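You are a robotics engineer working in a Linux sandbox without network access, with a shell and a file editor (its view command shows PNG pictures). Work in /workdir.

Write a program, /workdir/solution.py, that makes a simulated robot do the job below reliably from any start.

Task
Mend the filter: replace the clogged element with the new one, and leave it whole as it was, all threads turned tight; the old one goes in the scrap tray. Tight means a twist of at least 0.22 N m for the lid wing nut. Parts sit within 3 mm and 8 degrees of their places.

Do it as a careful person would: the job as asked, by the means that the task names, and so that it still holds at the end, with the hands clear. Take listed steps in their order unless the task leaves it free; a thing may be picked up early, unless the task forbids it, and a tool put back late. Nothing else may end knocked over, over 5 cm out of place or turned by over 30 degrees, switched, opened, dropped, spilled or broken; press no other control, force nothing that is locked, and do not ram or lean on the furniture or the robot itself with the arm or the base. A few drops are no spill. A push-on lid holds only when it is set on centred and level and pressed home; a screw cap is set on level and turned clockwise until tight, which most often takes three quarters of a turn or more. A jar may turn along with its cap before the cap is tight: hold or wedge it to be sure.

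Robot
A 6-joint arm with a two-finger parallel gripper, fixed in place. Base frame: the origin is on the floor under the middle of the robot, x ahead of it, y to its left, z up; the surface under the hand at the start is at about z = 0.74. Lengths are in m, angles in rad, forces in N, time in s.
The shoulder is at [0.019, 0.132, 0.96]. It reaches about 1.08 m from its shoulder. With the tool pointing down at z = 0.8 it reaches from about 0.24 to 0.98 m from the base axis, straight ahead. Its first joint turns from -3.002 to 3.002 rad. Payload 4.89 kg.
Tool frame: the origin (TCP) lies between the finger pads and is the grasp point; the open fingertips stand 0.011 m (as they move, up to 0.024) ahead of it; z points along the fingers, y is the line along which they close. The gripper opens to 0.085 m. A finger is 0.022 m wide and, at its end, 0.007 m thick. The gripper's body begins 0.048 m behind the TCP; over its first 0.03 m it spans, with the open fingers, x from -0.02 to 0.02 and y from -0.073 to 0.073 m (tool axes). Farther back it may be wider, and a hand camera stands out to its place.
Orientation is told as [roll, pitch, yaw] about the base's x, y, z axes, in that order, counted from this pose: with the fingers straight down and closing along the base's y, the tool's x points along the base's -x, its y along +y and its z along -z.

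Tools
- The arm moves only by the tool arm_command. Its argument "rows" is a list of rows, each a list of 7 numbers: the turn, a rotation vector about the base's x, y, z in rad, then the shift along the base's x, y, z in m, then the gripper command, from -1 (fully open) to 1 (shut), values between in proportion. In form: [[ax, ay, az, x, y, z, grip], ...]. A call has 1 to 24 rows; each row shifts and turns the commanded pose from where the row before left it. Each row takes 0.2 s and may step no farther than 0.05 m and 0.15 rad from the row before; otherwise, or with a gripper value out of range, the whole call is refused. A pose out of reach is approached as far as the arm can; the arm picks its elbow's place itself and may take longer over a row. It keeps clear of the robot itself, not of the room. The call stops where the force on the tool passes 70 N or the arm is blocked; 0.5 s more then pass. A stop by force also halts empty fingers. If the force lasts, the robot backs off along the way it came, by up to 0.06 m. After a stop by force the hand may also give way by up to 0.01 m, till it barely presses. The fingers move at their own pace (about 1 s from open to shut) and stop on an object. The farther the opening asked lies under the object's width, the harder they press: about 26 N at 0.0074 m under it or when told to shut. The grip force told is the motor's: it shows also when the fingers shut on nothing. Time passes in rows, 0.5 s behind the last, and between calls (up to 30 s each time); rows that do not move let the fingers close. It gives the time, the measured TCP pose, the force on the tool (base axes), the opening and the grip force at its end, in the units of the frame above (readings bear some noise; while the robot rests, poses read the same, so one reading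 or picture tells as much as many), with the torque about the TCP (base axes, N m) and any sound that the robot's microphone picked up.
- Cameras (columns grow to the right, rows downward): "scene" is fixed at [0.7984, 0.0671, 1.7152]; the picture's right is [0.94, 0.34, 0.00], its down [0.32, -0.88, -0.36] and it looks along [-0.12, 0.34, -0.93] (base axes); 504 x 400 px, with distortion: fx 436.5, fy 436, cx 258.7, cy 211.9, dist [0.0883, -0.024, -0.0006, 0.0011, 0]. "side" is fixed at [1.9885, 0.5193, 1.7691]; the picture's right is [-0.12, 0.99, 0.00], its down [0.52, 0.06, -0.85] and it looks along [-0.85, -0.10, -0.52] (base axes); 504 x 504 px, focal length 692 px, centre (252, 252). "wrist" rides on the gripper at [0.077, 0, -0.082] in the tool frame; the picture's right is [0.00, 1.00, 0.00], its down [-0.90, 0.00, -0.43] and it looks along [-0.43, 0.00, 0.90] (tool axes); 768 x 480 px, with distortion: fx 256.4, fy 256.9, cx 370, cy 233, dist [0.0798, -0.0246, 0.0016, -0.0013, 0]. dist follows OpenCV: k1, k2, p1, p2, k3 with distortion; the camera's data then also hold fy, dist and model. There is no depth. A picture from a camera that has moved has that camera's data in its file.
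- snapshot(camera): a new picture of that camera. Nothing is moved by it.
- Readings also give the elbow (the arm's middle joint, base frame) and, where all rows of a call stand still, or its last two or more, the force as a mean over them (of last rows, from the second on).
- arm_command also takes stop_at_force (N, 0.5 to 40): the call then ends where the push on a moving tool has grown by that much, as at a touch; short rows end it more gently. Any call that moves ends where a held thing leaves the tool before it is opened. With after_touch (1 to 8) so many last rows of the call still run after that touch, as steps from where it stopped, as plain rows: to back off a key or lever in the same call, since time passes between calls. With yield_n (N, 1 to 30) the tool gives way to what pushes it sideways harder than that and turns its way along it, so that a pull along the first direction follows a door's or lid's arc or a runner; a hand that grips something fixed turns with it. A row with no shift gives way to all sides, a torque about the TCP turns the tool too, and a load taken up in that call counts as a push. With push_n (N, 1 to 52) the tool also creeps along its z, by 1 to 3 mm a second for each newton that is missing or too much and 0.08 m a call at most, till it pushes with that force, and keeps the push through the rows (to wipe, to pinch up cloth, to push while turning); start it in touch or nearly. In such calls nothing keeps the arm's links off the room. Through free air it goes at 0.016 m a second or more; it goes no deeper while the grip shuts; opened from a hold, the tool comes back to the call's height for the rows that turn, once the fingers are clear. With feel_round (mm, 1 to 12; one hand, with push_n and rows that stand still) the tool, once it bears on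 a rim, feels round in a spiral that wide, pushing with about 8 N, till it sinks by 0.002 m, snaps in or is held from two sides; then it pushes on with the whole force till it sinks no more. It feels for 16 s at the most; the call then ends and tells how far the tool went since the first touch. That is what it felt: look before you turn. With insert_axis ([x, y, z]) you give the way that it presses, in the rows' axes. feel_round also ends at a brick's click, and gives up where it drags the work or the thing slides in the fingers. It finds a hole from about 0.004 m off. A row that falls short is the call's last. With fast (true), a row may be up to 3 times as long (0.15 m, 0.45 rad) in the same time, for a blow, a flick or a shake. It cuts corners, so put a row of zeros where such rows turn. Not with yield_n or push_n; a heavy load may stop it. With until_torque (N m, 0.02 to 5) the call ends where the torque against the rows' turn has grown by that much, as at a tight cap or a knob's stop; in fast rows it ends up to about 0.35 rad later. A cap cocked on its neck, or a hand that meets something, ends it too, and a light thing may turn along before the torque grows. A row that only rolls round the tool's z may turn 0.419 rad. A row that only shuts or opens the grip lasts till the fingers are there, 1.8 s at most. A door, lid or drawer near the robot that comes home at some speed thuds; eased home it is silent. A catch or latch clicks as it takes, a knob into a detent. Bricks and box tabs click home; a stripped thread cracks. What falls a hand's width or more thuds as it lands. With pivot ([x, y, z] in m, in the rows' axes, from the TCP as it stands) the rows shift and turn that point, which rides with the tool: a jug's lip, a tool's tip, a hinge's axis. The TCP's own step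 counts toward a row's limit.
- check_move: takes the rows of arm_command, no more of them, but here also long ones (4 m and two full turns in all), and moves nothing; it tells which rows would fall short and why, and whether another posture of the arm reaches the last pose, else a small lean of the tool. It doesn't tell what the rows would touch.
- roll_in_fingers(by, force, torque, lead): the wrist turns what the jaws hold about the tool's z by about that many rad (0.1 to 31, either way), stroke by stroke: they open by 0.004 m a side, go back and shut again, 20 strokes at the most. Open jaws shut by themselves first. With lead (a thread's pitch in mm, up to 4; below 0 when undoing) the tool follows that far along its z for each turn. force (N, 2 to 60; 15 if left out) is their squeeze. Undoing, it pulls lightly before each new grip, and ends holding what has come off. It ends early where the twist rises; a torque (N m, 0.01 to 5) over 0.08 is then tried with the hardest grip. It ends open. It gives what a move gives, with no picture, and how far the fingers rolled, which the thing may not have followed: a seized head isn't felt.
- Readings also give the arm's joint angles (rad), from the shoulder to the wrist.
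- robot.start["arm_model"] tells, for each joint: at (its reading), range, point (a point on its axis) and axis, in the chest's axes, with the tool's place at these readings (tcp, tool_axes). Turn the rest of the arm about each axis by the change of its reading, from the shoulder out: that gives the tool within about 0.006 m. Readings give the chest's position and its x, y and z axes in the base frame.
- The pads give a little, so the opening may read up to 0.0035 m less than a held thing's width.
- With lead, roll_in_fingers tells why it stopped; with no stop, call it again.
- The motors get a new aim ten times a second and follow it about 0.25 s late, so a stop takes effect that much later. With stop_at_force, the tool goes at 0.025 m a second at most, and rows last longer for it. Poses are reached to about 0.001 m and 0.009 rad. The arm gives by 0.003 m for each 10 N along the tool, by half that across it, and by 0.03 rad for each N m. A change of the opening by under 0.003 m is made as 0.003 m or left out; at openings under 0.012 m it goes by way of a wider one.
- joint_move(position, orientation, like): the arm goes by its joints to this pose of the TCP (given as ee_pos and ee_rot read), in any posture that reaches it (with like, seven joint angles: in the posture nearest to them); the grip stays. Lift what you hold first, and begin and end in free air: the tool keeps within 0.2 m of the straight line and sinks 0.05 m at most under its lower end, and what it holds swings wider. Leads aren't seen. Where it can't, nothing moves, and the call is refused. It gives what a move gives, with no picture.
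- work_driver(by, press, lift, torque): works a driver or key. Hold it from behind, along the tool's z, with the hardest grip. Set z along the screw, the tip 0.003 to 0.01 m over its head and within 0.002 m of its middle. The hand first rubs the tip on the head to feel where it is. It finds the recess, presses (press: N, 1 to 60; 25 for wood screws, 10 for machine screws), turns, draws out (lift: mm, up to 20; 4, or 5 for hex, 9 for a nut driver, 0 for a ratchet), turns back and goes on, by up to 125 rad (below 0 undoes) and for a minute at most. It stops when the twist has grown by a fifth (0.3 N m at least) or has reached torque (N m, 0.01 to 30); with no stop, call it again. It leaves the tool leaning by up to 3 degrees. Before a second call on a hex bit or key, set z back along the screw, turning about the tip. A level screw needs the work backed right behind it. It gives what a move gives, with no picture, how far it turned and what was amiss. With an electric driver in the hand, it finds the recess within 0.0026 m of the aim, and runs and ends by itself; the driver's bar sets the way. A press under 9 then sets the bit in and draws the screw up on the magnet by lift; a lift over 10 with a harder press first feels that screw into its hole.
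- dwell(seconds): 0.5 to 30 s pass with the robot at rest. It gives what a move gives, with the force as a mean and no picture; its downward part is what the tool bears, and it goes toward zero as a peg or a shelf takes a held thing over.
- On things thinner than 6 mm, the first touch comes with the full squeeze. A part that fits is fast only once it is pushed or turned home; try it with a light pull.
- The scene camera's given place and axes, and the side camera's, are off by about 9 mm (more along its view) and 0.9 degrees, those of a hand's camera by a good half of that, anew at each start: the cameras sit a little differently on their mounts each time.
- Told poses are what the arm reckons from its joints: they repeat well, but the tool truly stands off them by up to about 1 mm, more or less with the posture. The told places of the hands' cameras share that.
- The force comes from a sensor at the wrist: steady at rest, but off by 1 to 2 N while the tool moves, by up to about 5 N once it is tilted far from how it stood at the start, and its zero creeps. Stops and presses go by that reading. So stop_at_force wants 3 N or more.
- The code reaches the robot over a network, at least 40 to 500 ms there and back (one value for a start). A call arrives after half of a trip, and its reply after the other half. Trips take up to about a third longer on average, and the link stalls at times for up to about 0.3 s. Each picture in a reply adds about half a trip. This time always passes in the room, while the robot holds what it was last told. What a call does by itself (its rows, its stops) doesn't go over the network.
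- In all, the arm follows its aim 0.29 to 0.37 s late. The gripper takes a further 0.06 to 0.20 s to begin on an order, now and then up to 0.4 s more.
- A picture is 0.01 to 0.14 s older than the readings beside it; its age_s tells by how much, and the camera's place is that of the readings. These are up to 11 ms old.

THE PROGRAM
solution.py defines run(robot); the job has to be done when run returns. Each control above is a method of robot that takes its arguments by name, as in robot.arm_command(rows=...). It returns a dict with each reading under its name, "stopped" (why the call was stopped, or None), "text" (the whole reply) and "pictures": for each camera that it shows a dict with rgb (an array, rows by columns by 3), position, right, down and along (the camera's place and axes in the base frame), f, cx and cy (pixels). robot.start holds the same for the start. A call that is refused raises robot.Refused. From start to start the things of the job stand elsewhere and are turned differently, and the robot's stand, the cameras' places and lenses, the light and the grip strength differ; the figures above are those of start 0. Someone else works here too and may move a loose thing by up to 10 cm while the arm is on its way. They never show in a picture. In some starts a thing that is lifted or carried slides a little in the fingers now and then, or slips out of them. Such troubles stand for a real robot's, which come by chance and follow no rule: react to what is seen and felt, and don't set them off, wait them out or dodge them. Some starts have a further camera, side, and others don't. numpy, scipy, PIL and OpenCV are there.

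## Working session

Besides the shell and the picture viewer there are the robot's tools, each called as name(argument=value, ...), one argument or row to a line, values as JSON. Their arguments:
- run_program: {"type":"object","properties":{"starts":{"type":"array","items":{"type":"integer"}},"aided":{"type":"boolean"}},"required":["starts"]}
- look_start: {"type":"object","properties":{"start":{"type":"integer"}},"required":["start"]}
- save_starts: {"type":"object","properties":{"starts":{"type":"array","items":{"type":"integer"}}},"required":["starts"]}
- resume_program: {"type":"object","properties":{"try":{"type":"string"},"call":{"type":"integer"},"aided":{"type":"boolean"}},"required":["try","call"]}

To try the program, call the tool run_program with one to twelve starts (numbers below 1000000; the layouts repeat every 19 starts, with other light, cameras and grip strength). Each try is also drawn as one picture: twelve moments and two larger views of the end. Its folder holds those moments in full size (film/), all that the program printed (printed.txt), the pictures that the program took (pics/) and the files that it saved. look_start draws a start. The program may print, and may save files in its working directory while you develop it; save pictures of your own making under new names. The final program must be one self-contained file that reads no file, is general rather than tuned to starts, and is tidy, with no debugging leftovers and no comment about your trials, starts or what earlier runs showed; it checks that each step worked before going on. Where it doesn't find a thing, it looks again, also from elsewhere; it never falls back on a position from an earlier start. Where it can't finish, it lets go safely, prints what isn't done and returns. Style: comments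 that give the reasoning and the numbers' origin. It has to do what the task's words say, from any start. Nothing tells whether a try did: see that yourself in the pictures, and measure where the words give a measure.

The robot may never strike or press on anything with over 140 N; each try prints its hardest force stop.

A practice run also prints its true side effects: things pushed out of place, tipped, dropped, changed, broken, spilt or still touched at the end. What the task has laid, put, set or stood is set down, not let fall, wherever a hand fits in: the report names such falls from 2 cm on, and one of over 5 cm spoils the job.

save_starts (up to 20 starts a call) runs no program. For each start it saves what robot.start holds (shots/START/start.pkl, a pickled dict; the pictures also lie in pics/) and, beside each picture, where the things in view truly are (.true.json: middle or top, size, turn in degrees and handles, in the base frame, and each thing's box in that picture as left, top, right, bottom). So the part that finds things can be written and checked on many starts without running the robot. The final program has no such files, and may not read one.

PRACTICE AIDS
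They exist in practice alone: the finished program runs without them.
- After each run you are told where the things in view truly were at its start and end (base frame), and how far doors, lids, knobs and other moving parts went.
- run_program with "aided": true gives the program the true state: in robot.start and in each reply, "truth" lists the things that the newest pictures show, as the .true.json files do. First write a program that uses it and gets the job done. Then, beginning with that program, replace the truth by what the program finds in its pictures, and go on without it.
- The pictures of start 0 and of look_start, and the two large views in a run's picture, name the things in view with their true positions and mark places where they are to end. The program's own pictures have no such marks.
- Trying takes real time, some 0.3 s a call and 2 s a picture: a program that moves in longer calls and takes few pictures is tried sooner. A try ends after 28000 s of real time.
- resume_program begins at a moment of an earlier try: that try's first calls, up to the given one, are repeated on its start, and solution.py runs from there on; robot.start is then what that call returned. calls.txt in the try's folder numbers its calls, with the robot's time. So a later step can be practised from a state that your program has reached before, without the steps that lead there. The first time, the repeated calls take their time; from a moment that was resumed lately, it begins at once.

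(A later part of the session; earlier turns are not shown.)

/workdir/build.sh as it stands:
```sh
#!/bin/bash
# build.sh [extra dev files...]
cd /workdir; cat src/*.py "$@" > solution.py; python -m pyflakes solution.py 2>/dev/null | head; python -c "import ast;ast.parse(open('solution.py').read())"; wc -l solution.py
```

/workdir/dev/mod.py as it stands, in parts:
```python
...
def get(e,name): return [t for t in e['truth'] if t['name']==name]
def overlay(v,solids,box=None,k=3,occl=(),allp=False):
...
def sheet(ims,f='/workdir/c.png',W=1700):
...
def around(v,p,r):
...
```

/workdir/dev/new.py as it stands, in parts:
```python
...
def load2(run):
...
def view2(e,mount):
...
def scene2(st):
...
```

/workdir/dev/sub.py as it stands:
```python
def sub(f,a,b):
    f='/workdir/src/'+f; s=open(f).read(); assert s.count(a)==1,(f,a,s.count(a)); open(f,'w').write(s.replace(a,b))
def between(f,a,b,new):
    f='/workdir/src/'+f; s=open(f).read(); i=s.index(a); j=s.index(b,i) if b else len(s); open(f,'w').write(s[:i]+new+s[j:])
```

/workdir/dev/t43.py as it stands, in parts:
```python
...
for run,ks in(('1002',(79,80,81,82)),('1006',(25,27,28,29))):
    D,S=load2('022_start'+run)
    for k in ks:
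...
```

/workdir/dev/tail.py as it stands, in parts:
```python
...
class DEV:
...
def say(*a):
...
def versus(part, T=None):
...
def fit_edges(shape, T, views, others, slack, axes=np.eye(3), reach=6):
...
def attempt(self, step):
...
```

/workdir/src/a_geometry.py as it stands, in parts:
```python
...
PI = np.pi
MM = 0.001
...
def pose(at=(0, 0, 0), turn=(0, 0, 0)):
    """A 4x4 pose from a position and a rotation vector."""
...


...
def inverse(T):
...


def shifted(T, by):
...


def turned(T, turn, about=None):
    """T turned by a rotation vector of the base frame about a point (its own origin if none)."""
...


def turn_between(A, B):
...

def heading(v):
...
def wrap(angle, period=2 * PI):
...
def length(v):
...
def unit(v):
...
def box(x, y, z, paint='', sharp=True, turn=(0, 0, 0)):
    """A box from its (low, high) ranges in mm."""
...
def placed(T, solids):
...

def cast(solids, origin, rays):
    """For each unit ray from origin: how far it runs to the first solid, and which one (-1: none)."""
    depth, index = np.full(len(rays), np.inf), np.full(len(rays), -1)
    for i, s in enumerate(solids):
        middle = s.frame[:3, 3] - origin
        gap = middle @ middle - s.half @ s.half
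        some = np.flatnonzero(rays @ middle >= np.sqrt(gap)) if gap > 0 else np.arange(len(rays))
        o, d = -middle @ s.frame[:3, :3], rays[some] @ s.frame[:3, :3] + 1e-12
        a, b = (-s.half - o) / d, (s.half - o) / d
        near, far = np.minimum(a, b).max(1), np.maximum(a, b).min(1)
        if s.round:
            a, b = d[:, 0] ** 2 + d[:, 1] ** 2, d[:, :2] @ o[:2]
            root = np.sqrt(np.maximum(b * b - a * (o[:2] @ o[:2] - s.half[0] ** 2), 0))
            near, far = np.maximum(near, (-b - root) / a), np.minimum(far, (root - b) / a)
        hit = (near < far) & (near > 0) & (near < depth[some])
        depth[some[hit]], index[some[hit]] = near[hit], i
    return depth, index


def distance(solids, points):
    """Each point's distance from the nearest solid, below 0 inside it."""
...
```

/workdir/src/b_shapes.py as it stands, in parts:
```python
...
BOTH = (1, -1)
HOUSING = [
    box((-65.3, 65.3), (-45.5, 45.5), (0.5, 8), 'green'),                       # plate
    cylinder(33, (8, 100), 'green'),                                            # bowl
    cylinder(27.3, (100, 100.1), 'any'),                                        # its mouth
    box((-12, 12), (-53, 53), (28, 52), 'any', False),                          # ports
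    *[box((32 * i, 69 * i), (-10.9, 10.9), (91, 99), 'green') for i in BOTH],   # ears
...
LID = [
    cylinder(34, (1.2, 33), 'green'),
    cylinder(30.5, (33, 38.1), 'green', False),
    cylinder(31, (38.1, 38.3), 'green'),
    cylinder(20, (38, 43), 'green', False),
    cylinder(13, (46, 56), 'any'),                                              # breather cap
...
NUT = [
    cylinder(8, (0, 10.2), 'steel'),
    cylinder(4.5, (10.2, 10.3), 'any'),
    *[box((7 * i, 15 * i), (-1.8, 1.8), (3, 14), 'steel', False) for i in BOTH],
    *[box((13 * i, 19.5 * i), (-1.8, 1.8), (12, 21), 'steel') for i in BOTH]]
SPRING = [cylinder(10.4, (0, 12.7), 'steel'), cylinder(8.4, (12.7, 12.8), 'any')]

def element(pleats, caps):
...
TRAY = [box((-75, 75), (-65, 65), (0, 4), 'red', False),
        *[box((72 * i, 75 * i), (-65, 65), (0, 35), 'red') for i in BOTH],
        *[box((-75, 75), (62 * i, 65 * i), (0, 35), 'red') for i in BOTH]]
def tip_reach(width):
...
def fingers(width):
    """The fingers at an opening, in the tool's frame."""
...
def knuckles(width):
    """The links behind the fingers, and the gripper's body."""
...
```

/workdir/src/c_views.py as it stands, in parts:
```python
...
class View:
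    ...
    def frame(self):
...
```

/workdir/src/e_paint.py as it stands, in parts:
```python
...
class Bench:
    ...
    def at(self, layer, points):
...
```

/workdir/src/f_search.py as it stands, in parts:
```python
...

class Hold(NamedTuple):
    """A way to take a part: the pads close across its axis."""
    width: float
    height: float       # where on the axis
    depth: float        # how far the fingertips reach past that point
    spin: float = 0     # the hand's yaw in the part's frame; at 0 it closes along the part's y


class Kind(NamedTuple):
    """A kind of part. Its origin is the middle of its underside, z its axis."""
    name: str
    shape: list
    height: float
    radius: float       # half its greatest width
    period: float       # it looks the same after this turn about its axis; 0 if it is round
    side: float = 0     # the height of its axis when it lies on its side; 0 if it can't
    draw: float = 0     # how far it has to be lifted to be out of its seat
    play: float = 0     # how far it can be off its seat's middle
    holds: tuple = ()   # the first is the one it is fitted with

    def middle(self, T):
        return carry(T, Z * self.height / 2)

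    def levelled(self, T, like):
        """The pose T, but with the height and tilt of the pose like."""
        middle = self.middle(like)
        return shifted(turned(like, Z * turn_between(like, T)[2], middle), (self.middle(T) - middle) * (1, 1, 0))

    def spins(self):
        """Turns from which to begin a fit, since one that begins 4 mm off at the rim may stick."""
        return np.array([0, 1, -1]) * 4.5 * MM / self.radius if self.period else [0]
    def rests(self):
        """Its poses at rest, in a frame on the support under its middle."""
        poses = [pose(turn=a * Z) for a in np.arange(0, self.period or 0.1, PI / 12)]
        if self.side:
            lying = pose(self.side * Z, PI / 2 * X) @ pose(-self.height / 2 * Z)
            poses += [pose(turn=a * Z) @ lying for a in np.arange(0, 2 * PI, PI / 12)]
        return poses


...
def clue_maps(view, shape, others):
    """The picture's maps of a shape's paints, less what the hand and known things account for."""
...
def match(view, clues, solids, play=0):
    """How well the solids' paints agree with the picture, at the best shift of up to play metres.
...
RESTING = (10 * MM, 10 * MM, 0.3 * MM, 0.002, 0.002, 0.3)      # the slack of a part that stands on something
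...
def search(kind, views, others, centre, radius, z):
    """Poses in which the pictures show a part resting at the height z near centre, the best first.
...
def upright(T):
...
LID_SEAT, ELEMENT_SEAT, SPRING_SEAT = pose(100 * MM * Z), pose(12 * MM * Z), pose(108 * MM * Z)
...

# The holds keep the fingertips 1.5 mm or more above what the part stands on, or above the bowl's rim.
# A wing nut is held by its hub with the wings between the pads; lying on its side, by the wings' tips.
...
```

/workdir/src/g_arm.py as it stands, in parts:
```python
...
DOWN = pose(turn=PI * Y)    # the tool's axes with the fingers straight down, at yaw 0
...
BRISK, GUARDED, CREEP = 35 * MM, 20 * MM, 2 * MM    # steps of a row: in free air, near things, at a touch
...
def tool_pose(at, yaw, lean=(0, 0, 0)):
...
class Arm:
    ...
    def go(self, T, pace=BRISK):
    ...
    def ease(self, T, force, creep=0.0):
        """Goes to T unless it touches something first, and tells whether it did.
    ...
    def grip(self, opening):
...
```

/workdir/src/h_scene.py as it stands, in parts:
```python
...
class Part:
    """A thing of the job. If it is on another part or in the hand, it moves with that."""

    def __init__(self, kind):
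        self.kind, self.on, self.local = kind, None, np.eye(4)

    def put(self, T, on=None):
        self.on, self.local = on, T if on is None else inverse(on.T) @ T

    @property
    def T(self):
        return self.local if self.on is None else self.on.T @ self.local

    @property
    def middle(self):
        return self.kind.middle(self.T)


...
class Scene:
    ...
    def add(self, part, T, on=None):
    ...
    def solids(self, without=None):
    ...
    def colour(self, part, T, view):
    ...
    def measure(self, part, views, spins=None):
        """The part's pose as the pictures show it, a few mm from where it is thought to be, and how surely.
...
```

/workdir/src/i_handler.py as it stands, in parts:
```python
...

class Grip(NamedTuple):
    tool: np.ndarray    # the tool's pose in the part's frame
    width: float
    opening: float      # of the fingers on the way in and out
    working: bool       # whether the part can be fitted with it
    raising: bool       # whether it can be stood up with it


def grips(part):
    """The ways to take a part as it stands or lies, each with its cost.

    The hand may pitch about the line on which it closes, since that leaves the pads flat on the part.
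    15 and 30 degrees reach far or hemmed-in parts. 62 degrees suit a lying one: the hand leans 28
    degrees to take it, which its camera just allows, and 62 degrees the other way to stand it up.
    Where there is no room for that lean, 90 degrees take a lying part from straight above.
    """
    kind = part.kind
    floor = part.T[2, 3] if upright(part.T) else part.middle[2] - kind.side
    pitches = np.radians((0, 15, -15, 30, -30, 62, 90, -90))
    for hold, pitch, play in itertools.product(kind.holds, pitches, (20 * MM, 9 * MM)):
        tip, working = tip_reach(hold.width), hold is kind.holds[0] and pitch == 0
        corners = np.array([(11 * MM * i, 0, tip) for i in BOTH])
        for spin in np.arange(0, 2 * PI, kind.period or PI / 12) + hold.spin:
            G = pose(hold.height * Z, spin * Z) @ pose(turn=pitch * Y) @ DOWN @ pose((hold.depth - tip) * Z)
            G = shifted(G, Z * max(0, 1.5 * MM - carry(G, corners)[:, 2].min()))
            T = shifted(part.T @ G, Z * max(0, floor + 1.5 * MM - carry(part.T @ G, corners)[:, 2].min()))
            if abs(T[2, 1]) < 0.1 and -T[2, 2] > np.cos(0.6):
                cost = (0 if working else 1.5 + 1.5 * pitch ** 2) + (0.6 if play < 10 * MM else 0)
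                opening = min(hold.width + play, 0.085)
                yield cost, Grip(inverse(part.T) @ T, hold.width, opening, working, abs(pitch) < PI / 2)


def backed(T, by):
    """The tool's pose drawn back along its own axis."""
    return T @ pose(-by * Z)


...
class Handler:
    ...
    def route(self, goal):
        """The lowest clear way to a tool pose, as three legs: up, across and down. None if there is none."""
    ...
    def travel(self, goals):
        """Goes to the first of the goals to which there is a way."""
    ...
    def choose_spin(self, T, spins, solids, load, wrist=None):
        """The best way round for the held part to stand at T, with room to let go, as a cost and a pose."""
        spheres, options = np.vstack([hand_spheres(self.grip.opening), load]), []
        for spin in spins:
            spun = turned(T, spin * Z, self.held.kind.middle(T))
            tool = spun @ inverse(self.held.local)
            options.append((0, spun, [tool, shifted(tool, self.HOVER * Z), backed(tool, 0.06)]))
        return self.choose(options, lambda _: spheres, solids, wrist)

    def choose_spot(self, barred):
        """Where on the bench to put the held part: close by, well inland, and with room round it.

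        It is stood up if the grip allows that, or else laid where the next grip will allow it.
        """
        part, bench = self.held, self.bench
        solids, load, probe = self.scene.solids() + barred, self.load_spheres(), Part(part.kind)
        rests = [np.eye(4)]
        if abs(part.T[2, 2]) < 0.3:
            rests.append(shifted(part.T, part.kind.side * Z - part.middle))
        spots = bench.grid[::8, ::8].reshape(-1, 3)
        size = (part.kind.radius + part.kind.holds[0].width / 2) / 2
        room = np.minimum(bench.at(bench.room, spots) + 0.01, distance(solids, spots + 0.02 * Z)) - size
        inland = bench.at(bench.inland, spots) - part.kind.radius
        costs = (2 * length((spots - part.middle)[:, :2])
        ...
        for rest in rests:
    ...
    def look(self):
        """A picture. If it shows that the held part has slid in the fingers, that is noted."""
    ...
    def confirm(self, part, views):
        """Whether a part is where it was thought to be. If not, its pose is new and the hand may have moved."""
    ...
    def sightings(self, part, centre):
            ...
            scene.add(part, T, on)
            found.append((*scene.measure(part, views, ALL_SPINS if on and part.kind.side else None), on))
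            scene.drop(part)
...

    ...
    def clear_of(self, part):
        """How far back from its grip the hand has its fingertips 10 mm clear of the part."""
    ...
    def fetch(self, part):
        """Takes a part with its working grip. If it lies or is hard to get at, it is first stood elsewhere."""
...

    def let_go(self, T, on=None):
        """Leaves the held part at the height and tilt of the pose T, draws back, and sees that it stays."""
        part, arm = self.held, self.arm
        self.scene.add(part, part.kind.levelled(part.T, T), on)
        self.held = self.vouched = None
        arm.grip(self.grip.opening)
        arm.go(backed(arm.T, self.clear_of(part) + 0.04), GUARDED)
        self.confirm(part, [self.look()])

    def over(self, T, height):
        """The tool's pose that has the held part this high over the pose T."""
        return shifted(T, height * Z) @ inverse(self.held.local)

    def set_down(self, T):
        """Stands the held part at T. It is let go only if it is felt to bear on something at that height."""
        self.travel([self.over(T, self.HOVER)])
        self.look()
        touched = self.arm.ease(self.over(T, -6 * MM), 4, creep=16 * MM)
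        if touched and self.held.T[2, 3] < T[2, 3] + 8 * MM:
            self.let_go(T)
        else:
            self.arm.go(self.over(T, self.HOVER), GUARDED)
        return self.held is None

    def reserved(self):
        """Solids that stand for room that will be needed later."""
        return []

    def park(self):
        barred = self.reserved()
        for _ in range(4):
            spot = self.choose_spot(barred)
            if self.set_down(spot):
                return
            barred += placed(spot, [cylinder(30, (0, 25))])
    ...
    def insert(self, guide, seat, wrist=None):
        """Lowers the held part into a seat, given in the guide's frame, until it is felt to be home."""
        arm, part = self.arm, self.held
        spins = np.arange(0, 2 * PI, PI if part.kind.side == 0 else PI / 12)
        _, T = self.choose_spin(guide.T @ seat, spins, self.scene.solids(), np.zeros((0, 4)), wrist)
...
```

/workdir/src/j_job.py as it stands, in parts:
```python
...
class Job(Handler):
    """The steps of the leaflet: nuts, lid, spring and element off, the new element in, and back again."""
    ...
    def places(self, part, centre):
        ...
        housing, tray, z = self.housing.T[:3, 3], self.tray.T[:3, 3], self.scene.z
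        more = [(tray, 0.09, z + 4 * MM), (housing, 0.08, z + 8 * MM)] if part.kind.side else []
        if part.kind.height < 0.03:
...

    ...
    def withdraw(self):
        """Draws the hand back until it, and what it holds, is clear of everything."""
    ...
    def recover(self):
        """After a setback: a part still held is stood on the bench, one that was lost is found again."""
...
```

View /workdir/c.png

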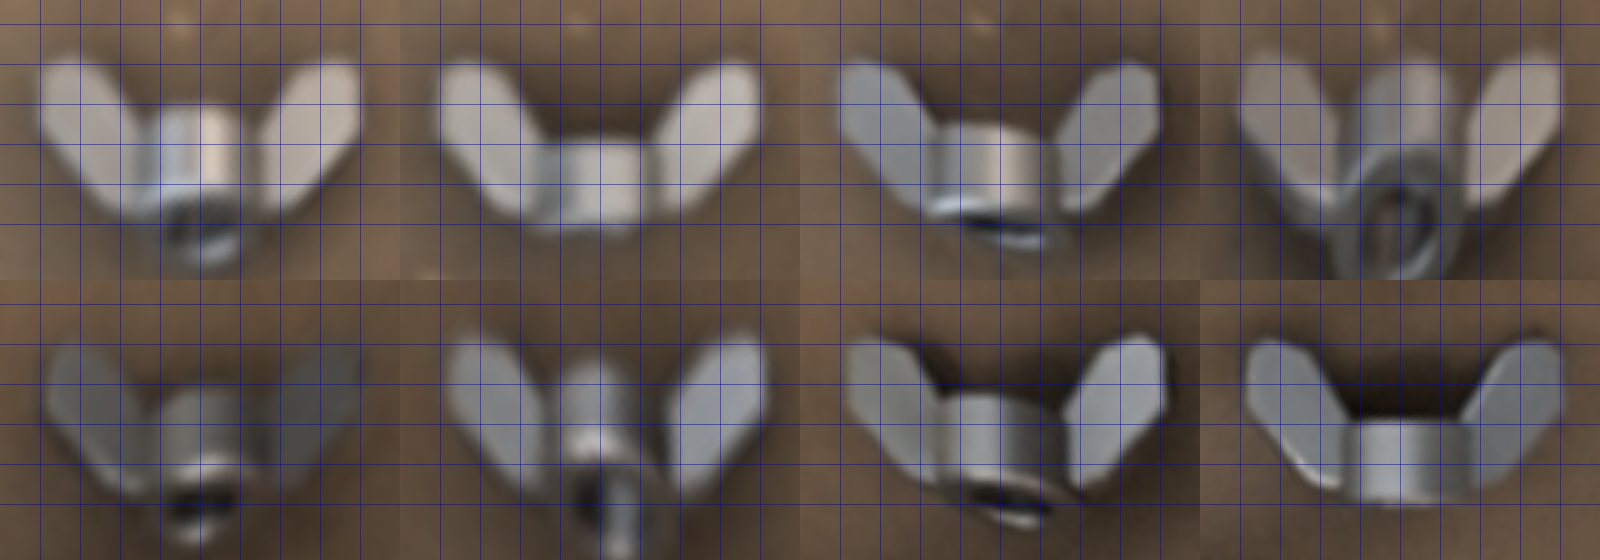

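```bash
cd /workdir && cp -r src src_022 && python - <<'EOF'
import sys; sys.path.insert(0,'dev')
from sub import *
sub('a_geometry.py','''def cast(solids, origin, rays):''','''def lowest(solids):
    """The height of the solids' lowest point."""
    def drop(s):
        up = abs(s.frame[2, :3])
        return length(up[:2]) * s.half[0] + up[2] * s.half[2] if s.round else up @ s.half

    return min(s.frame[2, 3] - drop(s) for s in solids)


def cast(solids, origin, rays):''')
sub('b_shapes.py',"""    *[box((7 * i, 15 * i), (-1.8, 1.8), (3, 14), 'steel', False) for i in BOTH],
    *[box((13 * i, 19.5 * i), (-1.8, 1.8), (12, 21), 'steel') for i in BOTH]]
""","""    *[box((4.2 * i, 19.2 * i), (-1.8, 1.8), (5.8, 15), 'steel', turn=-0.86 * i * Y) for i in BOTH],     # wings
    *[box((13.3 * i, 19.7 * i), (-1.8, 1.8), (12.5, 20.8), 'steel') for i in BOTH]]                     # their tips
""")
between('f_search.py','class Hold(','    def middle(','''class Hold(NamedTuple):
    """A way to take a part, in the part's frame; lengths in mm.

    The hand may pitch about the line on which it closes, since that leaves the pads flat on the part.
    15 and 30 degrees reach far or hemmed-in parts. 62 degrees suit a lying one: the hand leans 28
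    degrees to take it, which its camera just allows, and 62 degrees the other way to stand it up.
    Where there is no room for that lean, 90 degrees take a lying part from straight above.
    """
    width: float
    at: tuple                   # the point between the pads
    depth: float                # how far the fingertips reach past that point
    turn: tuple = (0, 0, 0)     # of the hand, from pointing down the part's axis and closing along its y
    pitches: tuple = (0, 15, -15, 30, -30, 62, -62, 90, -90)


class Kind(NamedTuple):
    """A kind of part. Its origin is the middle of its underside, z its axis."""
    name: str
    shape: list
    height: float
    radius: float       # half its greatest width
    period: float       # it looks the same after this turn about its axis; 0 if it is round
    lying: float = 0    # its tilt about its x when it has fallen over
    rock: float = 0     # from this tilt it rocks back onto its foot
    draw: float = 0     # how far it has to be lifted to be out of its seat
    play: float = 0     # how far it can be off its seat's middle
    keyed: bool = False     # whether its seat fixes its turn
    holds: tuple = ()       # the first is the one it is fitted with

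''')
between('f_search.py',"        if self.side:\n","        return poses\n",'''        if self.lying:
            lying = pose(turn=self.lying * X) @ pose(-self.height / 2 * Z)
            lying[2, 3] -= lowest(placed(lying, self.shape))
            poses += [pose(turn=a * Z) @ lying for a in np.arange(0, 2 * PI, PI / 12)]
''')
between('f_search.py',"# The holds keep the fingertips",None,'''# The first holds keep the fingertips 1.5 mm or more above what the part stands on, or above the bowl's
# rim. A wing nut is held by its hub with the wings between the pads, or else by the wings' tips. Fallen
# over, it rests on those tips and the hub's edge; the lid rests on its cap and shoulder, and is then
# taken by the ends of a boss. The tilts to rock from are 12 degrees short of those at which they topple.
KINDS = dict(
    closed=Kind('filter', HOUSING + placed(LID_SEAT, LID), 158 * MM, 70 * MM, PI),
    housing=Kind('housing', HOUSING, 150 * MM, 70 * MM, PI),
    tray=Kind('scrap tray', TRAY, 35 * MM, 75 * MM, PI),
    lid=Kind('lid', LID, 58 * MM, 69 * MM, PI, lying=np.radians(134), rock=np.radians(42),
             draw=51 * MM, play=1 * MM, keyed=True,
             holds=(Hold(68, (0, 0, 22), 12.4, pitches=(0, 15, -15, 30, -30)),
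                    *[Hold(36, (58, 0, 18), 7, PI / 2 * i * X, (0, 20, -20)) for i in BOTH])),
    nut=Kind('wing nut', NUT, 21 * MM, 20 * MM, PI, lying=np.radians(119), rock=np.radians(28),
             draw=15 * MM, play=0.05 * MM,
             holds=(Hold(16.5, (0, 0, 10), 8), Hold(39.5, (0, 0, 16), 7, PI / 2 * Z, (0, 15, -15, 30, -30)),
                    Hold(39.5, (0, 0, 8.5), 1.7, PI / 2 * Z, (90,)), Hold(39.5, (0, 0, 12), 4, PI / 2 * Z, (120, -120)))),
    spring=Kind('spring', SPRING, 13 * MM, 10.5 * MM, 0, lying=PI / 2, rock=np.radians(42), draw=4 * MM, play=2 * MM,
                holds=(Hold(21, (0, 0, 10), 8.3),)),
    old=Kind('clogged element', element('dark', 'any'), 112 * MM, 24.6 * MM, 0, lying=PI / 2, rock=np.radians(10),
             draw=88 * MM, play=2 * MM, holds=(Hold(49.3, (0, 0, 102), 10),)))
KINDS['new'] = KINDS['old']._replace(name='new element', shape=element('yellow', 'steel'))
''')
between('i_handler.py','def grips(part):','def backed(','''def grips(part):
    """The ways to take a part as it stands or lies, each with its cost."""
    kind = part.kind
    floor = part.T[2, 3] if upright(part.T) else lowest(placed(part.T, kind.shape))
    for hold, spin in itertools.product(kind.holds, np.arange(0, 2 * PI, kind.period or PI / 12)):
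        width = hold.width * MM
        for pitch, play in itertools.product(np.radians(hold.pitches), (20 * MM, 9 * MM)):
            G = (pose(turn=spin * Z) @ pose(np.array(hold.at) * MM, hold.turn) @ pose(turn=pitch * Y) @ DOWN
                 @ pose((hold.depth * MM - tip_reach(width)) * Z))
            T, opening = part.T @ G, min(width + play, 0.085)
            if -T[2, 2] < np.cos(0.85):
                continue
            # A leaning hand is raised, by a little at most, till its fingers clear what the part rests on.
            raised = max(0, floor + 0.8 * MM - lowest(placed(T, fingers(width) + fingers(opening))))
            if raised < 5 * MM:
                working, askew = hold is kind.holds[0] and pitch == 0, np.arccos(-G[2, 2])
                cost = (0 if working else 1.5 + 1.5 * askew ** 2 + 2 * abs(T[2, 1])) + (0.6 if play < 10 * MM else 0)
                yield cost, Grip(inverse(part.T) @ shifted(T, raised * Z), width, opening, working,
                                 askew - kind.rock < FLATTEST)


''')
sub('i_handler.py','''class Grip(NamedTuple):''','''FLATTEST = np.radians(65)     # the hand's greatest lean near the bench: beyond it the wrist touches


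class Grip(NamedTuple):''')
sub('i_handler.py',"""            tool = spun @ inverse(self.held.local)
""","""            tool = self.over(spun, 0)
""")
sub('i_handler.py',"""        if abs(part.T[2, 2]) < 0.3:
            rests.append(shifted(part.T, part.kind.side * Z - part.middle))
""","""        if not upright(part.T):
            rests.append(shifted(part.T, -np.r_[part.middle[:2], lowest(placed(part.T, part.kind.shape))]))
""")
sub('i_handler.py',"part.kind.holds[0].width / 2) / 2","part.kind.foot) / 2")
sub('f_search.py',"    def middle(self, T):",'''    @property
    def foot(self):
        """The radius on which it stands."""
        return self.holds[0].width / 2 * MM

    def middle(self, T):''')
sub('i_handler.py',"ALL_SPINS if on and part.kind.side else None","ALL_SPINS if on and not part.kind.keyed else None")
sub('i_handler.py',"PI if part.kind.side == 0 else PI / 12","PI if part.kind.keyed else PI / 12")
sub('j_job.py',"if part.kind.side else []","if part.kind.radius < 0.03 else []")
between('i_handler.py','    def let_go(','    def reserved(','''    def let_go(self, T, on=None):
        """Leaves the held part to rest at the height and tilt of the pose T, draws back, and sees that it stays."""
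        part, arm = self.held, self.arm
        self.scene.add(part, part.kind.levelled(arm.T @ inverse(self.over(T, 0)) @ T, T), on)
        self.held = self.vouched = None
        arm.grip(self.grip.opening)
        arm.go(backed(arm.T, self.clear_of(part) + 0.04), GUARDED)
        self.confirm(part, [self.look()])

    def over(self, T, height):
        """The tool's pose that has the held part this high over the pose T.

        Where the hand would lean too far for that, the part is tipped onto the edge of its foot, from
        where it rocks upright. And the fingers, if they reach lower than the part, stay above the bench.
        """
        kind, tool = self.held.kind, T @ inverse(self.held.local)
        if -tool[2, 2] < np.cos(FLATTEST):
            ahead = unit(tool[:3, 2] * (1, 1, 0))
            tool = turned(tool, kind.rock * np.cross(Z, ahead), T[:3, 3] + kind.foot * ahead)
        sunk = self.scene.z - lowest(placed(tool, fingers(self.grip.width) + fingers(self.grip.opening)))
        return shifted(tool, Z * (height + max(sunk, 0)))

    def set_down(self, T):
        """Stands the held part at T. It is let go only if it is felt to bear on something at that height."""
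        self.travel([self.over(T, self.HOVER)])
        self.look()
        touched = self.arm.ease(self.over(T, -6 * MM), 4, creep=16 * MM)
        if touched and self.arm.T[2, 3] < self.over(T, 8 * MM)[2, 3]:
            self.let_go(T)
        else:
            self.arm.go(self.over(T, self.HOVER), GUARDED)
        return self.held is None

''')
EOF
grep -n '\.side' src/*.py; ./build.sh
cat > dev/t44.py <<'EOF'
from new import *
import time
# nut fits on logged pictures: old against new model
OLD=NUT[:2]+[*[box((7 * i, 15 * i), (-1.8, 1.8), (3, 14), 'steel', False) for i in BOTH],*[box((13 * i, 19.5 * i), (-1.8, 1.8), (12, 21), 'steel') for i in BOTH]]
HALF=NUT[:2]+[s._replace(sharp=False) for s in NUT[2:4]]+NUT[4:]
R={k:[] for k in('old','new','half')}
for run in sys.argv[1:]:
    D,S=load2(run); j=scene2(S[0])
    for e in D[10:]:
        if e['held'] or 'reach' not in e['stack']: continue
        for t in get(e,'lid wing nut'):
            if length(np.array(t['centre'])[:2]-e['tool'][:2,3])>0.01 or t['tilt']>5 or e['tool'][2,3]-t['centre'][2]<0.02: continue
            v=view2(e,S[0]['mount']); z=0.876 if t['centre'][2]>0.8 else 0.74
            T=pose((*t['centre'][:2],z),np.radians(t['yaw'])*Z); T0=shifted(turned(T,0.1*Z),(0.001,-0.001,0))
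            for k,sh in(('old',OLD),('new',NUT),('half',HALF)):
                U,s=fit_edges(sh,T0,[v],[],RESTING); U,s=fit_edges(sh,U,[v],[],RESTING)
                R[k].append([*((U-T)[:3,3]@e['tool'][:3,:2]*1000),np.degrees(turn_between(T,U)[2]),s,match(v,clue_maps(v,sh,[])[0],placed(U,sh),0.002)[0],z>0.8])
for k,r in R.items():
    r=np.array(r)
    for on in(0,1): q=r[r[:,-1]==on][:,:-1]; print(k,on,len(q),'mean',q.mean(0),'sd',q.std(0),'min',q.min(0)[3:])
EOF
cd dev; python t44.py $(cd ../runs; ls -d 021_* 018_start1*)
```

```text
1697 solution.py
old 0 47 mean [-0.08  0.09  0.05  0.65  0.76] sd [0.41 0.56 0.34 0.08 0.06] min [0.38 0.51]
old 1 78 mean [ 0.07 -0.13  0.73  0.55  0.79] sd [0.88 0.65 2.15 0.08 0.07] min [0.35 0.55]
new 0 47 mean [-0.15  0.02  0.28  0.61  0.76] sd [0.66 0.63 1.38 0.11 0.06] min [0.31 0.53]
new 1 78 mean [-0.49 -0.37  1.97  0.51  0.77] sd [1.46 0.83 3.18 0.09 0.09] min [0.28 0.54]
half 0 47 mean [-0.08  0.08  0.04  0.65  0.77] sd [0.41 0.56 0.34 0.08 0.06] min [0.43 0.52]
half 1 78 mean [ 0.07 -0.14  0.81  0.54  0.79] sd [0.87 0.7  2.17 0.09 0.07] min [0.31 0.55]
```

```bash
cd /workdir/dev && cat > t45.py <<'EOF'
from new import *
HALF=NUT[:2]+[s._replace(sharp=False) for s in NUT[2:4]]+NUT[4:]
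ims=[]
for run,name,ks,close in(('1002','nut',(78,79,80),(81,82)),('1006','nut',(25,26,27),(28,29)),('1003','lid',(24,25,26),(27,28))):
    D,S=load2('022_start'+run); j=scene2(S[-1]); V=[view2(D[k-1],S[0]['mount']) for k in ks]; C=[view2(D[k-1],S[0]['mount']) for k in close]
    t=[t for t in D[ks[0]-1]['truth'] if t['tilt']>100][0]
    for sh in((NUT,HALF) if name=='nut' else (LID,)):
        p=Part(KINDS[name]._replace(shape=sh))
        if name=='lid': j.scene.drop(j.lid)
        r=search(p.kind,V,j.scene.solids(),np.array(t['centre']),0.17,0.74)
        print(run,[((p.kind.middle(T)-t['centre'])*1000,round(np.degrees(wrap(heading(T[:3,0])-np.radians(t['yaw']),PI)),1),bool(upright(T)),round(c,2),round(s,2)) for T,c,s in r[:4]])
        p.put(r[0][0])
        for vs in([C[0]],[C[1]],C):
            T,s=j.scene.measure(p,vs); print('    ',(p.kind.middle(T)-t['centre'])*1000,round(np.degrees(wrap(heading(T[:3,0])-np.radians(t['yaw']),PI)),1),round(s,2),round(j.scene.colour(p,T,vs[-1]),2))
        rr=p.kind.radius*1.4*256/length(C[0].eye-t['centre'])
        ims.append(overlay(C[0],placed(T,sh),around(C[0],t['centre'],rr),k=160/rr))
sheet(ims)
EOF
python t45.py
```

```text
Traceback (most recent call last):
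  File "/workdir/dev/t45.py", line 6, in <module>
    t=[t for t in D[ks[0]-1]['truth'] if t['tilt']>100][0]
                                         ~^^^^^^^^
KeyError: 'tilt'
```

View /workdir/c.png

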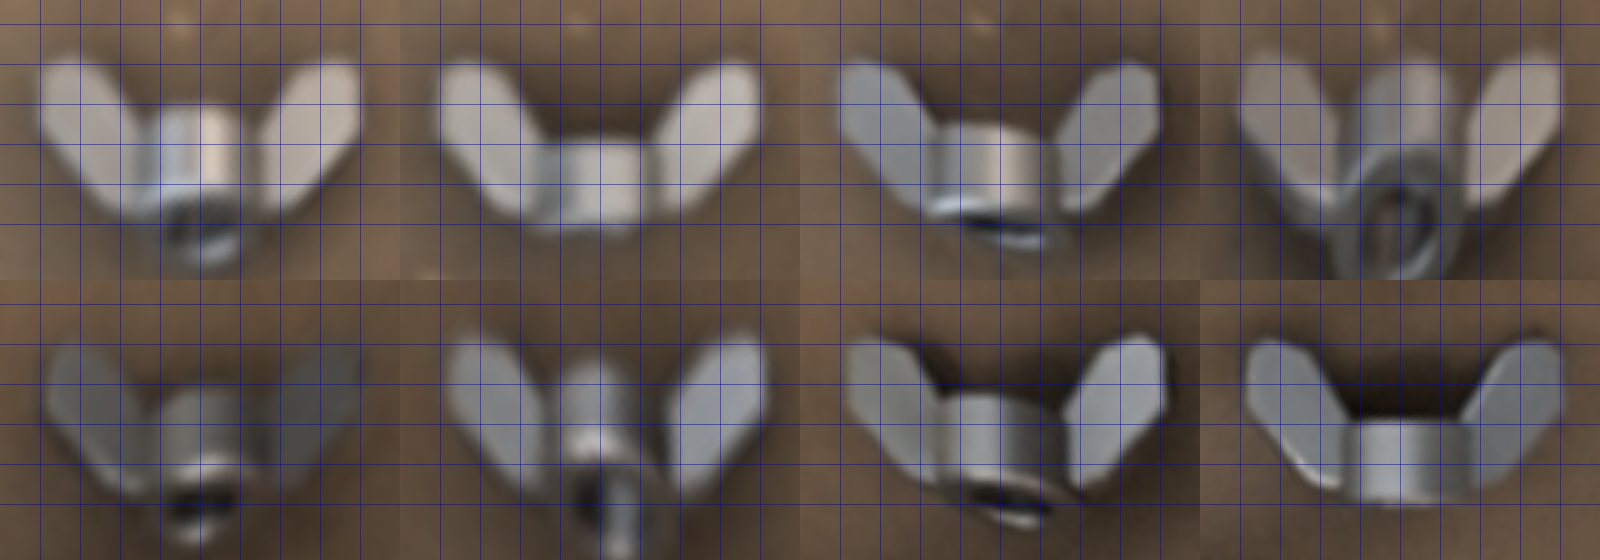

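```bash
cd /workdir/dev && sed -i "s/if t\['tilt'\]>100/if t.get('tilt',0)>100/" t45.py && python t45.py
```

```text
1002 [(array([-0.27, -0.22, -0.15]), np.float64(1.1), False, 0.74, 0.5), (array([-0.25, -0.22, -0.15]), np.float64(1.2), False, 0.74, 0.49), (array([-3.17,  1.56,  3.5 ]), np.float64(2.4), True, 0.4, 0.26), (array([2.89, 3.82, 3.5 ]), np.float64(-21.9), True, 0.36, 0.28)]
     [-0.13  0.69 -0.15] -0.3 0.42 0.87
     [ 0.31 -0.25 -0.15] 0.5 0.41 0.83
     [-0.07  0.15 -0.15] -0.0 0.39 0.82
1002 [(array([-0.52, -0.23, -0.15]), np.float64(-0.2), False, 0.73, 0.45), (array([-0.47, -0.27, -0.15]), np.float64(0.7), False, 0.74, 0.44), (array([-1.86,  1.29,  3.5 ]), np.float64(-2.2), True, 0.4, 0.28), (array([-0.75,  0.41,  3.5 ]), np.float64(-22.9), True, 0.33, 0.27)]
     [-0.04  1.09 -0.15] 0.8 0.4 0.86
     [ 0.46 -0.22 -0.15] 0.8 0.47 0.83
     [ 0.06  0.09 -0.15] 1.5 0.39 0.82
1006 [(array([-0.35, -0.3 , -0.15]), np.float64(0.6), False, 0.75, 0.45), (array([-0.34, -0.34, -0.15]), np.float64(0.5), False, 0.75, 0.44), (array([ 0.67, -1.38,  3.5 ]), np.float64(-6.7), True, 0.43, 0.26), (array([ 0.58, -0.46,  3.5 ]), np.float64(1.0), True, 0.45, 0.24)]
     [-0.44 -0.36 -0.15] 1.3 0.46 0.83
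     [-0.24 -0.73 -0.15] -0.6 0.46 0.81
     [-0.3  -0.56 -0.15] 0.2 0.45 0.82
1006 [(array([-0.18, -0.45, -0.15]), np.float64(0.7), False, 0.75, 0.42), (array([-0.21, -0.46, -0.15]), np.float64(0.6), False, 0.75, 0.42), (array([1.03, 0.11, 3.5 ]), np.float64(-1.8), True, 0.45, 0.28), (array([ 0.57, -0.72,  3.5 ]), np.float64(-4.5), True, 0.43, 0.28)]
     [-0.4  -0.32 -0.15] 1.7 0.4 0.83
     [-0.42 -0.63 -0.15] -2.9 0.41 0.8
     [-0.55 -0.45 -0.15] 3.7 0.39 0.8
1003 [(array([1.22, 1.  , 0.76]), np.float64(-9.6), False, 0.82, 0.29), (array([2.15, 3.37, 0.76]), np.float64(-19.7), False, 0.68, 0.27), (array([ 7.33, -0.58,  1.  ]), np.float64(-9.8), True, 0.62, 0.2), (array([-1.01,  2.87,  1.  ]), np.float64(-25.8), True, 0.54, 0.18)]
     [-0.03 -2.16  0.76] 8.6 0.0 0.77
     [1.41 4.24 0.76] 13.9 0.49 0.79
     [2.04 0.3  0.76] 14.4 0.41 0.77
```

View /workdir/c.png

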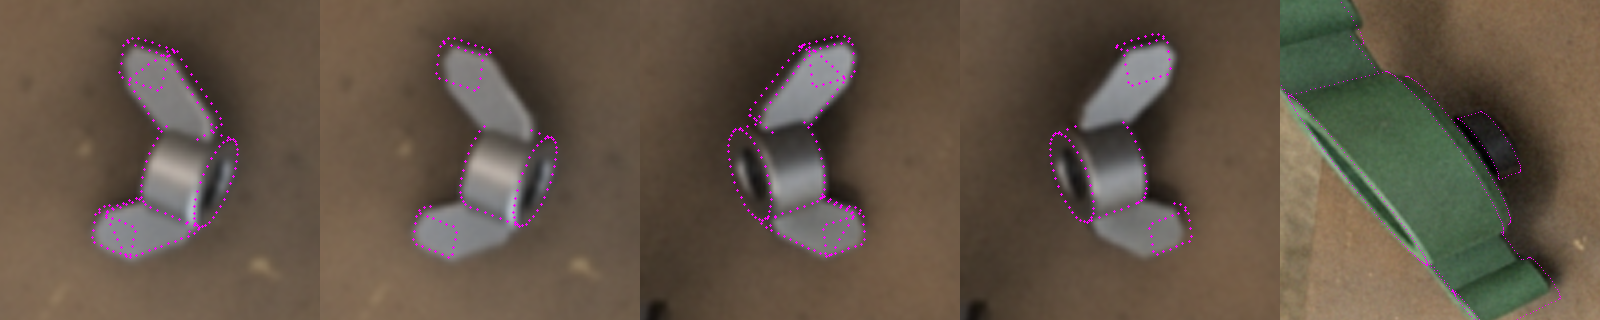

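```bash
cd /workdir && python - <<'EOF'
import sys; sys.path.insert(0,'dev')
from sub import *
sub('b_shapes.py',"'steel', turn=-0.86 * i * Y) for i in BOTH],     # wings","'steel', False, -0.86 * i * Y) for i in BOTH],   # wings")
between('f_search.py',"    lid=Kind(","    nut=Kind(","""    lid=Kind('lid', LID, 58 * MM, 69 * MM, PI, draw=51 * MM, play=1 * MM, keyed=True,
             holds=(Hold(68, (0, 0, 22), 12.4),)),
""")
EOF
cat > dev/topple.py <<'EOF'


# ============================================================================= development: topple parts and stand them up again
def topple(job, part, rng):
    arm = job.arm
    job.fetch(part)
    for _ in range(200):
        spot = job.housing.T[:3, 3] + [*rng.uniform(-0.22, 0.22, 2), 0]
        if job.bench.at(job.bench.inland, spot) < 0.09 or distance(job.scene.solids(), spot + 0.02 * Z) < 0.07 or job.bench.at(job.bench.room, spot) < 0.05: continue
        T = pose(spot, rng.uniform(0, 7) * Z) @ pose(turn=(1.05 if part.kind.height < 0.05 else 0.6) * Y)
        T = shifted(T, Z * (job.scene.z + 0.012 - lowest(placed(T, part.kind.shape))))
        tool = T @ inverse(part.local) if part in job.nuts else tool_pose(spot, rng.uniform(0, 7)) @ pose(turn=-(1.05 if part.kind.height < 0.05 else 0.6) * Y)
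        if part in job.nuts: tool = tool_pose(spot, rng.uniform(0, 7)) @ pose(turn=1.0 * X)
        tool = shifted(tool, Z * (job.scene.z + 0.008 - min(lowest(placed(tool @ part.local, part.kind.shape)), lowest(placed(tool, fingers(0.06) + knuckles(0.06))))))
        if job.route(tool): break
    job.travel([tool]); say('TOPPLE', part.kind.name)
    arm.grip(0.06 if part.kind.height < 0.05 else 0.085); arm.go(backed(arm.T, 0.06)); arm.held_width = 0
    job.recover()
    say('FOUND', part.kind.name, versus(part))
def stand(job, part):
    job.fetch(part); job.park(); say('STOOD', part.kind.name, versus(part))
def cycle(job, part, rng):
    try:
        topple(job, part, rng); job.attempt(lambda: stand(job, part))
    except (Unfinished, Setback) as e:
        say('CYCLE FAILED', part.kind.name, e); job.dead.append(part); job.withdraw()
        if job.held: job.park()
        if part not in job.scene.parts: job.scene.add(part, pose((3, 3, 0.74)))
def test_steps(job):
    rng = np.random.default_rng(int(np.asarray(DEV.start['pictures']['wrist']['rgb']).sum())); job.dead = []
    order = [job.nuts[0], job.spring, job.new, job.nuts[1], job.nuts[0], job.spring, job.new, job.nuts[1]]
    return _steps(job)[:5] + [('cycle', lambda p=p: p in job.dead or cycle(job, p, rng)) for p in order]
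_steps = Job.steps
Job.steps = test_steps
EOF
./build.sh dev/tail.py dev/topple.py
```

```text
1837 solution.py
```

run_program(
  starts=[1012,1013,1014,1015],
  aided=true,
)

```text
start 1012: the program ran to its end; ended at 698 s after 350 calls; force stops 0; side effects: rf nut0 is still touched; picture: runs/023_start1012/film.png
truly, at the start (base frame, m): new element middle [0.815, 0.541, 0.796], turned 50.0 degrees; filter lid middle [0.659, 0.362, 0.869], turned 45.0 degrees; lid wing nut middle [0.618, 0.321, 0.886], turned 45.0 degrees; lid wing nut middle [0.7, 0.403, 0.886], turned 45.0 degrees; scrap top [0.645, 0.15, 0.744], turned 45.0 degrees; scrap tray middle [0.645, 0.15, 0.757], turned 45.0 degrees
truly, at the end (base frame, m): new element middle [0.779, 0.422, 0.796], turned -106.0 degrees; filter spring middle [0.739, 0.482, 0.746], turned 22.0 degrees; filter lid middle [0.743, 0.295, 0.769], turned 23.0 degrees; lid wing nut middle [0.539, 0.283, 0.791], turned -106.0 degrees; lid wing nut middle [0.498, 0.222, 0.75], turned -90.0 degrees; clogged element middle [0.659, 0.362, 0.808], turned 45.0 degrees; scrap top [0.645, 0.15, 0.744], turned 45.0 degrees; filter housing middle [0.657, 0.364, 0.815], turned 45.0 degrees; scrap tray middle [0.645, 0.15, 0.757], turned 45.0 degrees; return filter leaflet middle [0.505, 0.474, 0.873], turned 46.0 degrees
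solution.py:1027: RuntimeWarning: invalid value encountered in arccos
  working, askew = hold is kind.holds[0] and pitch == 0, np.arccos(-G[2, 2])
return step()
  File "solution.py", line 1835, in <lambda>
    return _steps(job)[:5] + [('cycle', lambda p=p: p in job.dead or cycle(job, p, rng)) for p in order]
                                                                     ~~~~~^^^^^^^^^^^^^
  File "solution.py", line 1827, in cycle
    topple(job, part, rng); job.attempt(lambda: stand(job, part))
    ~~~~~~^^^^^^^^^^^^^^^^
  File "solution.py", line 1819, in topple
    job.travel([tool]); say('TOPPLE', part.kind.name)
                ^^^^
UnboundLocalError: cannot access local variable 'tool' where it is not associated with a value

start 1013: the program ran to its end; ended at 687 s after 336 calls; force stops 0; side effects: none; picture: runs/023_start1013/film.png
truly, at the start (base frame, m): new element middle [0.691, 0.247, 0.796], turned 44.0 degrees; filter lid middle [0.588, 0.291, 0.869], turned 45.0 degrees; lid wing nut middle [0.547, 0.25, 0.886], turned 45.0 degrees; lid wing nut middle [0.629, 0.332, 0.886], turned 45.0 degrees; scrap top [0.574, 0.079, 0.744], turned 45.0 degrees; filter housing middle [0.586, 0.293, 0.815], turned 45.0 degrees; scrap tray middle [0.574, 0.079, 0.757], turned 45.0 degrees; return filter leaflet middle [0.509, 0.489, 0.873], turned 51.0 degrees
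truly, at the end (base frame, m): new element middle [0.828, 0.252, 0.796], turned 27.0 degrees; filter spring middle [0.688, 0.151, 0.746], turned 112.0 degrees; filter lid middle [0.796, 0.334, 0.769], turned 48.0 degrees; lid wing nut middle [0.429, 0.191, 0.75], turned 0.0 degrees; lid wing nut middle [0.688, 0.391, 0.75], turned -90.0 degrees; clogged element middle [0.588, 0.291, 0.808], turned 45.0 degrees; scrap top [0.574, 0.079, 0.744], turned 45.0 degrees; filter housing middle [0.586, 0.293, 0.815], turned 45.0 degrees; scrap tray middle [0.574, 0.079, 0.757], turned 45.0 degrees; return filter leaflet middle [0.509, 0.489, 0.873], turned 51.0 degrees
solution.py:1027: RuntimeWarning: invalid value encountered in arccos
  working, askew = hold is kind.holds[0] and pitch == 0, np.arccos(-G[2, 2])
The filter is mended.

start 1014: the program ran to its end; ended at 393 s after 217 calls; force stops 0; side effects: none; picture: runs/023_start1014/film.png
truly, at the start (base frame, m): new element middle [0.621, 0.489, 0.796], turned -14.0 degrees; filter lid middle [0.518, 0.362, 0.869], turned 45.0 degrees; lid wing nut middle [0.477, 0.321, 0.886], turned 45.0 degrees; lid wing nut middle [0.559, 0.403, 0.886], turned 45.0 degrees; scrap top [0.503, 0.15, 0.744], turned 45.0 degrees; filter housing middle [0.515, 0.364, 0.815], turned 45.0 degrees; scrap tray middle [0.503, 0.15, 0.757], turned 45.0 degrees; return filter leaflet middle [0.298, 0.544, 0.873], turned 29.0 degrees
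truly, at the end (base frame, m): new element middle [0.621, 0.489, 0.796], turned -14.0 degrees; filter spring middle [0.418, 0.402, 0.746], turned 46.0 degrees; filter lid middle [0.718, 0.422, 0.769], turned 22.0 degrees; lid wing nut middle [0.398, 0.302, 0.75], turned -41.0 degrees; lid wing nut middle [0.631, 0.269, 0.747], turned 178.0 degrees; clogged element middle [0.518, 0.361, 0.808], turned 45.0 degrees; scrap top [0.503, 0.15, 0.744], turned 45.0 degrees; filter housing middle [0.516, 0.364, 0.815], turned 45.0 degrees; scrap tray middle [0.503, 0.15, 0.757], turned 45.0 degrees
solution.py:1027: RuntimeWarning: invalid value encountered in arccos
  working, askew = hold is kind.holds[0] and pitch == 0, np.arccos(-G[2, 2])
Stopped, because the arm fell short of a pose. Not done: cycle; cycle; cycle; cycle; cycle; cycle; cycle; cycle.
The hand could not be cleared: the arm fell short of a pose.

start 1015: the program ran to its end; ended at 1166 s after 533 calls; force stops 0; side effects: none; picture: runs/023_start1015/film.png
truly, at the start (base frame, m): new element middle [0.751, 0.396, 0.796], turned 137.0 degrees; filter lid middle [0.518, 0.362, 0.869], turned 45.0 degrees; lid wing nut middle [0.477, 0.321, 0.886], turned 45.0 degrees; lid wing nut middle [0.559, 0.403, 0.886], turned 45.0 degrees; scrap top [0.503, 0.15, 0.744], turned 45.0 degrees; scrap tray middle [0.503, 0.15, 0.757], turned 45.0 degrees; filter housing middle [0.515, 0.364, 0.815], turned 45.0 degrees
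truly, at the end (base frame, m): new element middle [0.638, 0.463, 0.796], turned 127.0 degrees; filter lid middle [0.657, 0.303, 0.769], turned 22.0 degrees; lid wing nut middle [0.678, 0.562, 0.75], turned -157.0 degrees; lid wing nut middle [0.358, 0.283, 0.75], turned 22.0 degrees; clogged element middle [0.518, 0.362, 0.808], turned 45.0 degrees; scrap top [0.503, 0.15, 0.744], turned 45.0 degrees; pump gasket middle [0.832, 0.723, 0.768], turned 45.0 degrees; pump gasket middle [0.77, 0.786, 0.768], turned 45.0 degrees; filter housing middle [0.515, 0.364, 0.815], turned 45.0 degrees; pump parts board middle [0.739, 0.817, 0.753], turned 45.0 degrees; gear housing middle [0.708, 0.848, 0.767], turned 45.0 degrees; return filter leaflet middle [0.32, 0.575, 0.873], turned 37.0 degrees; pump cover middle [0.645, 0.91, 0.765], turned 45.0 degrees
solution.py:1027: RuntimeWarning: invalid value encountered in arccos
  working, askew = hold is kind.holds[0] and pitch == 0, np.arccos(-G[2, 2])
The filter is mended.
```

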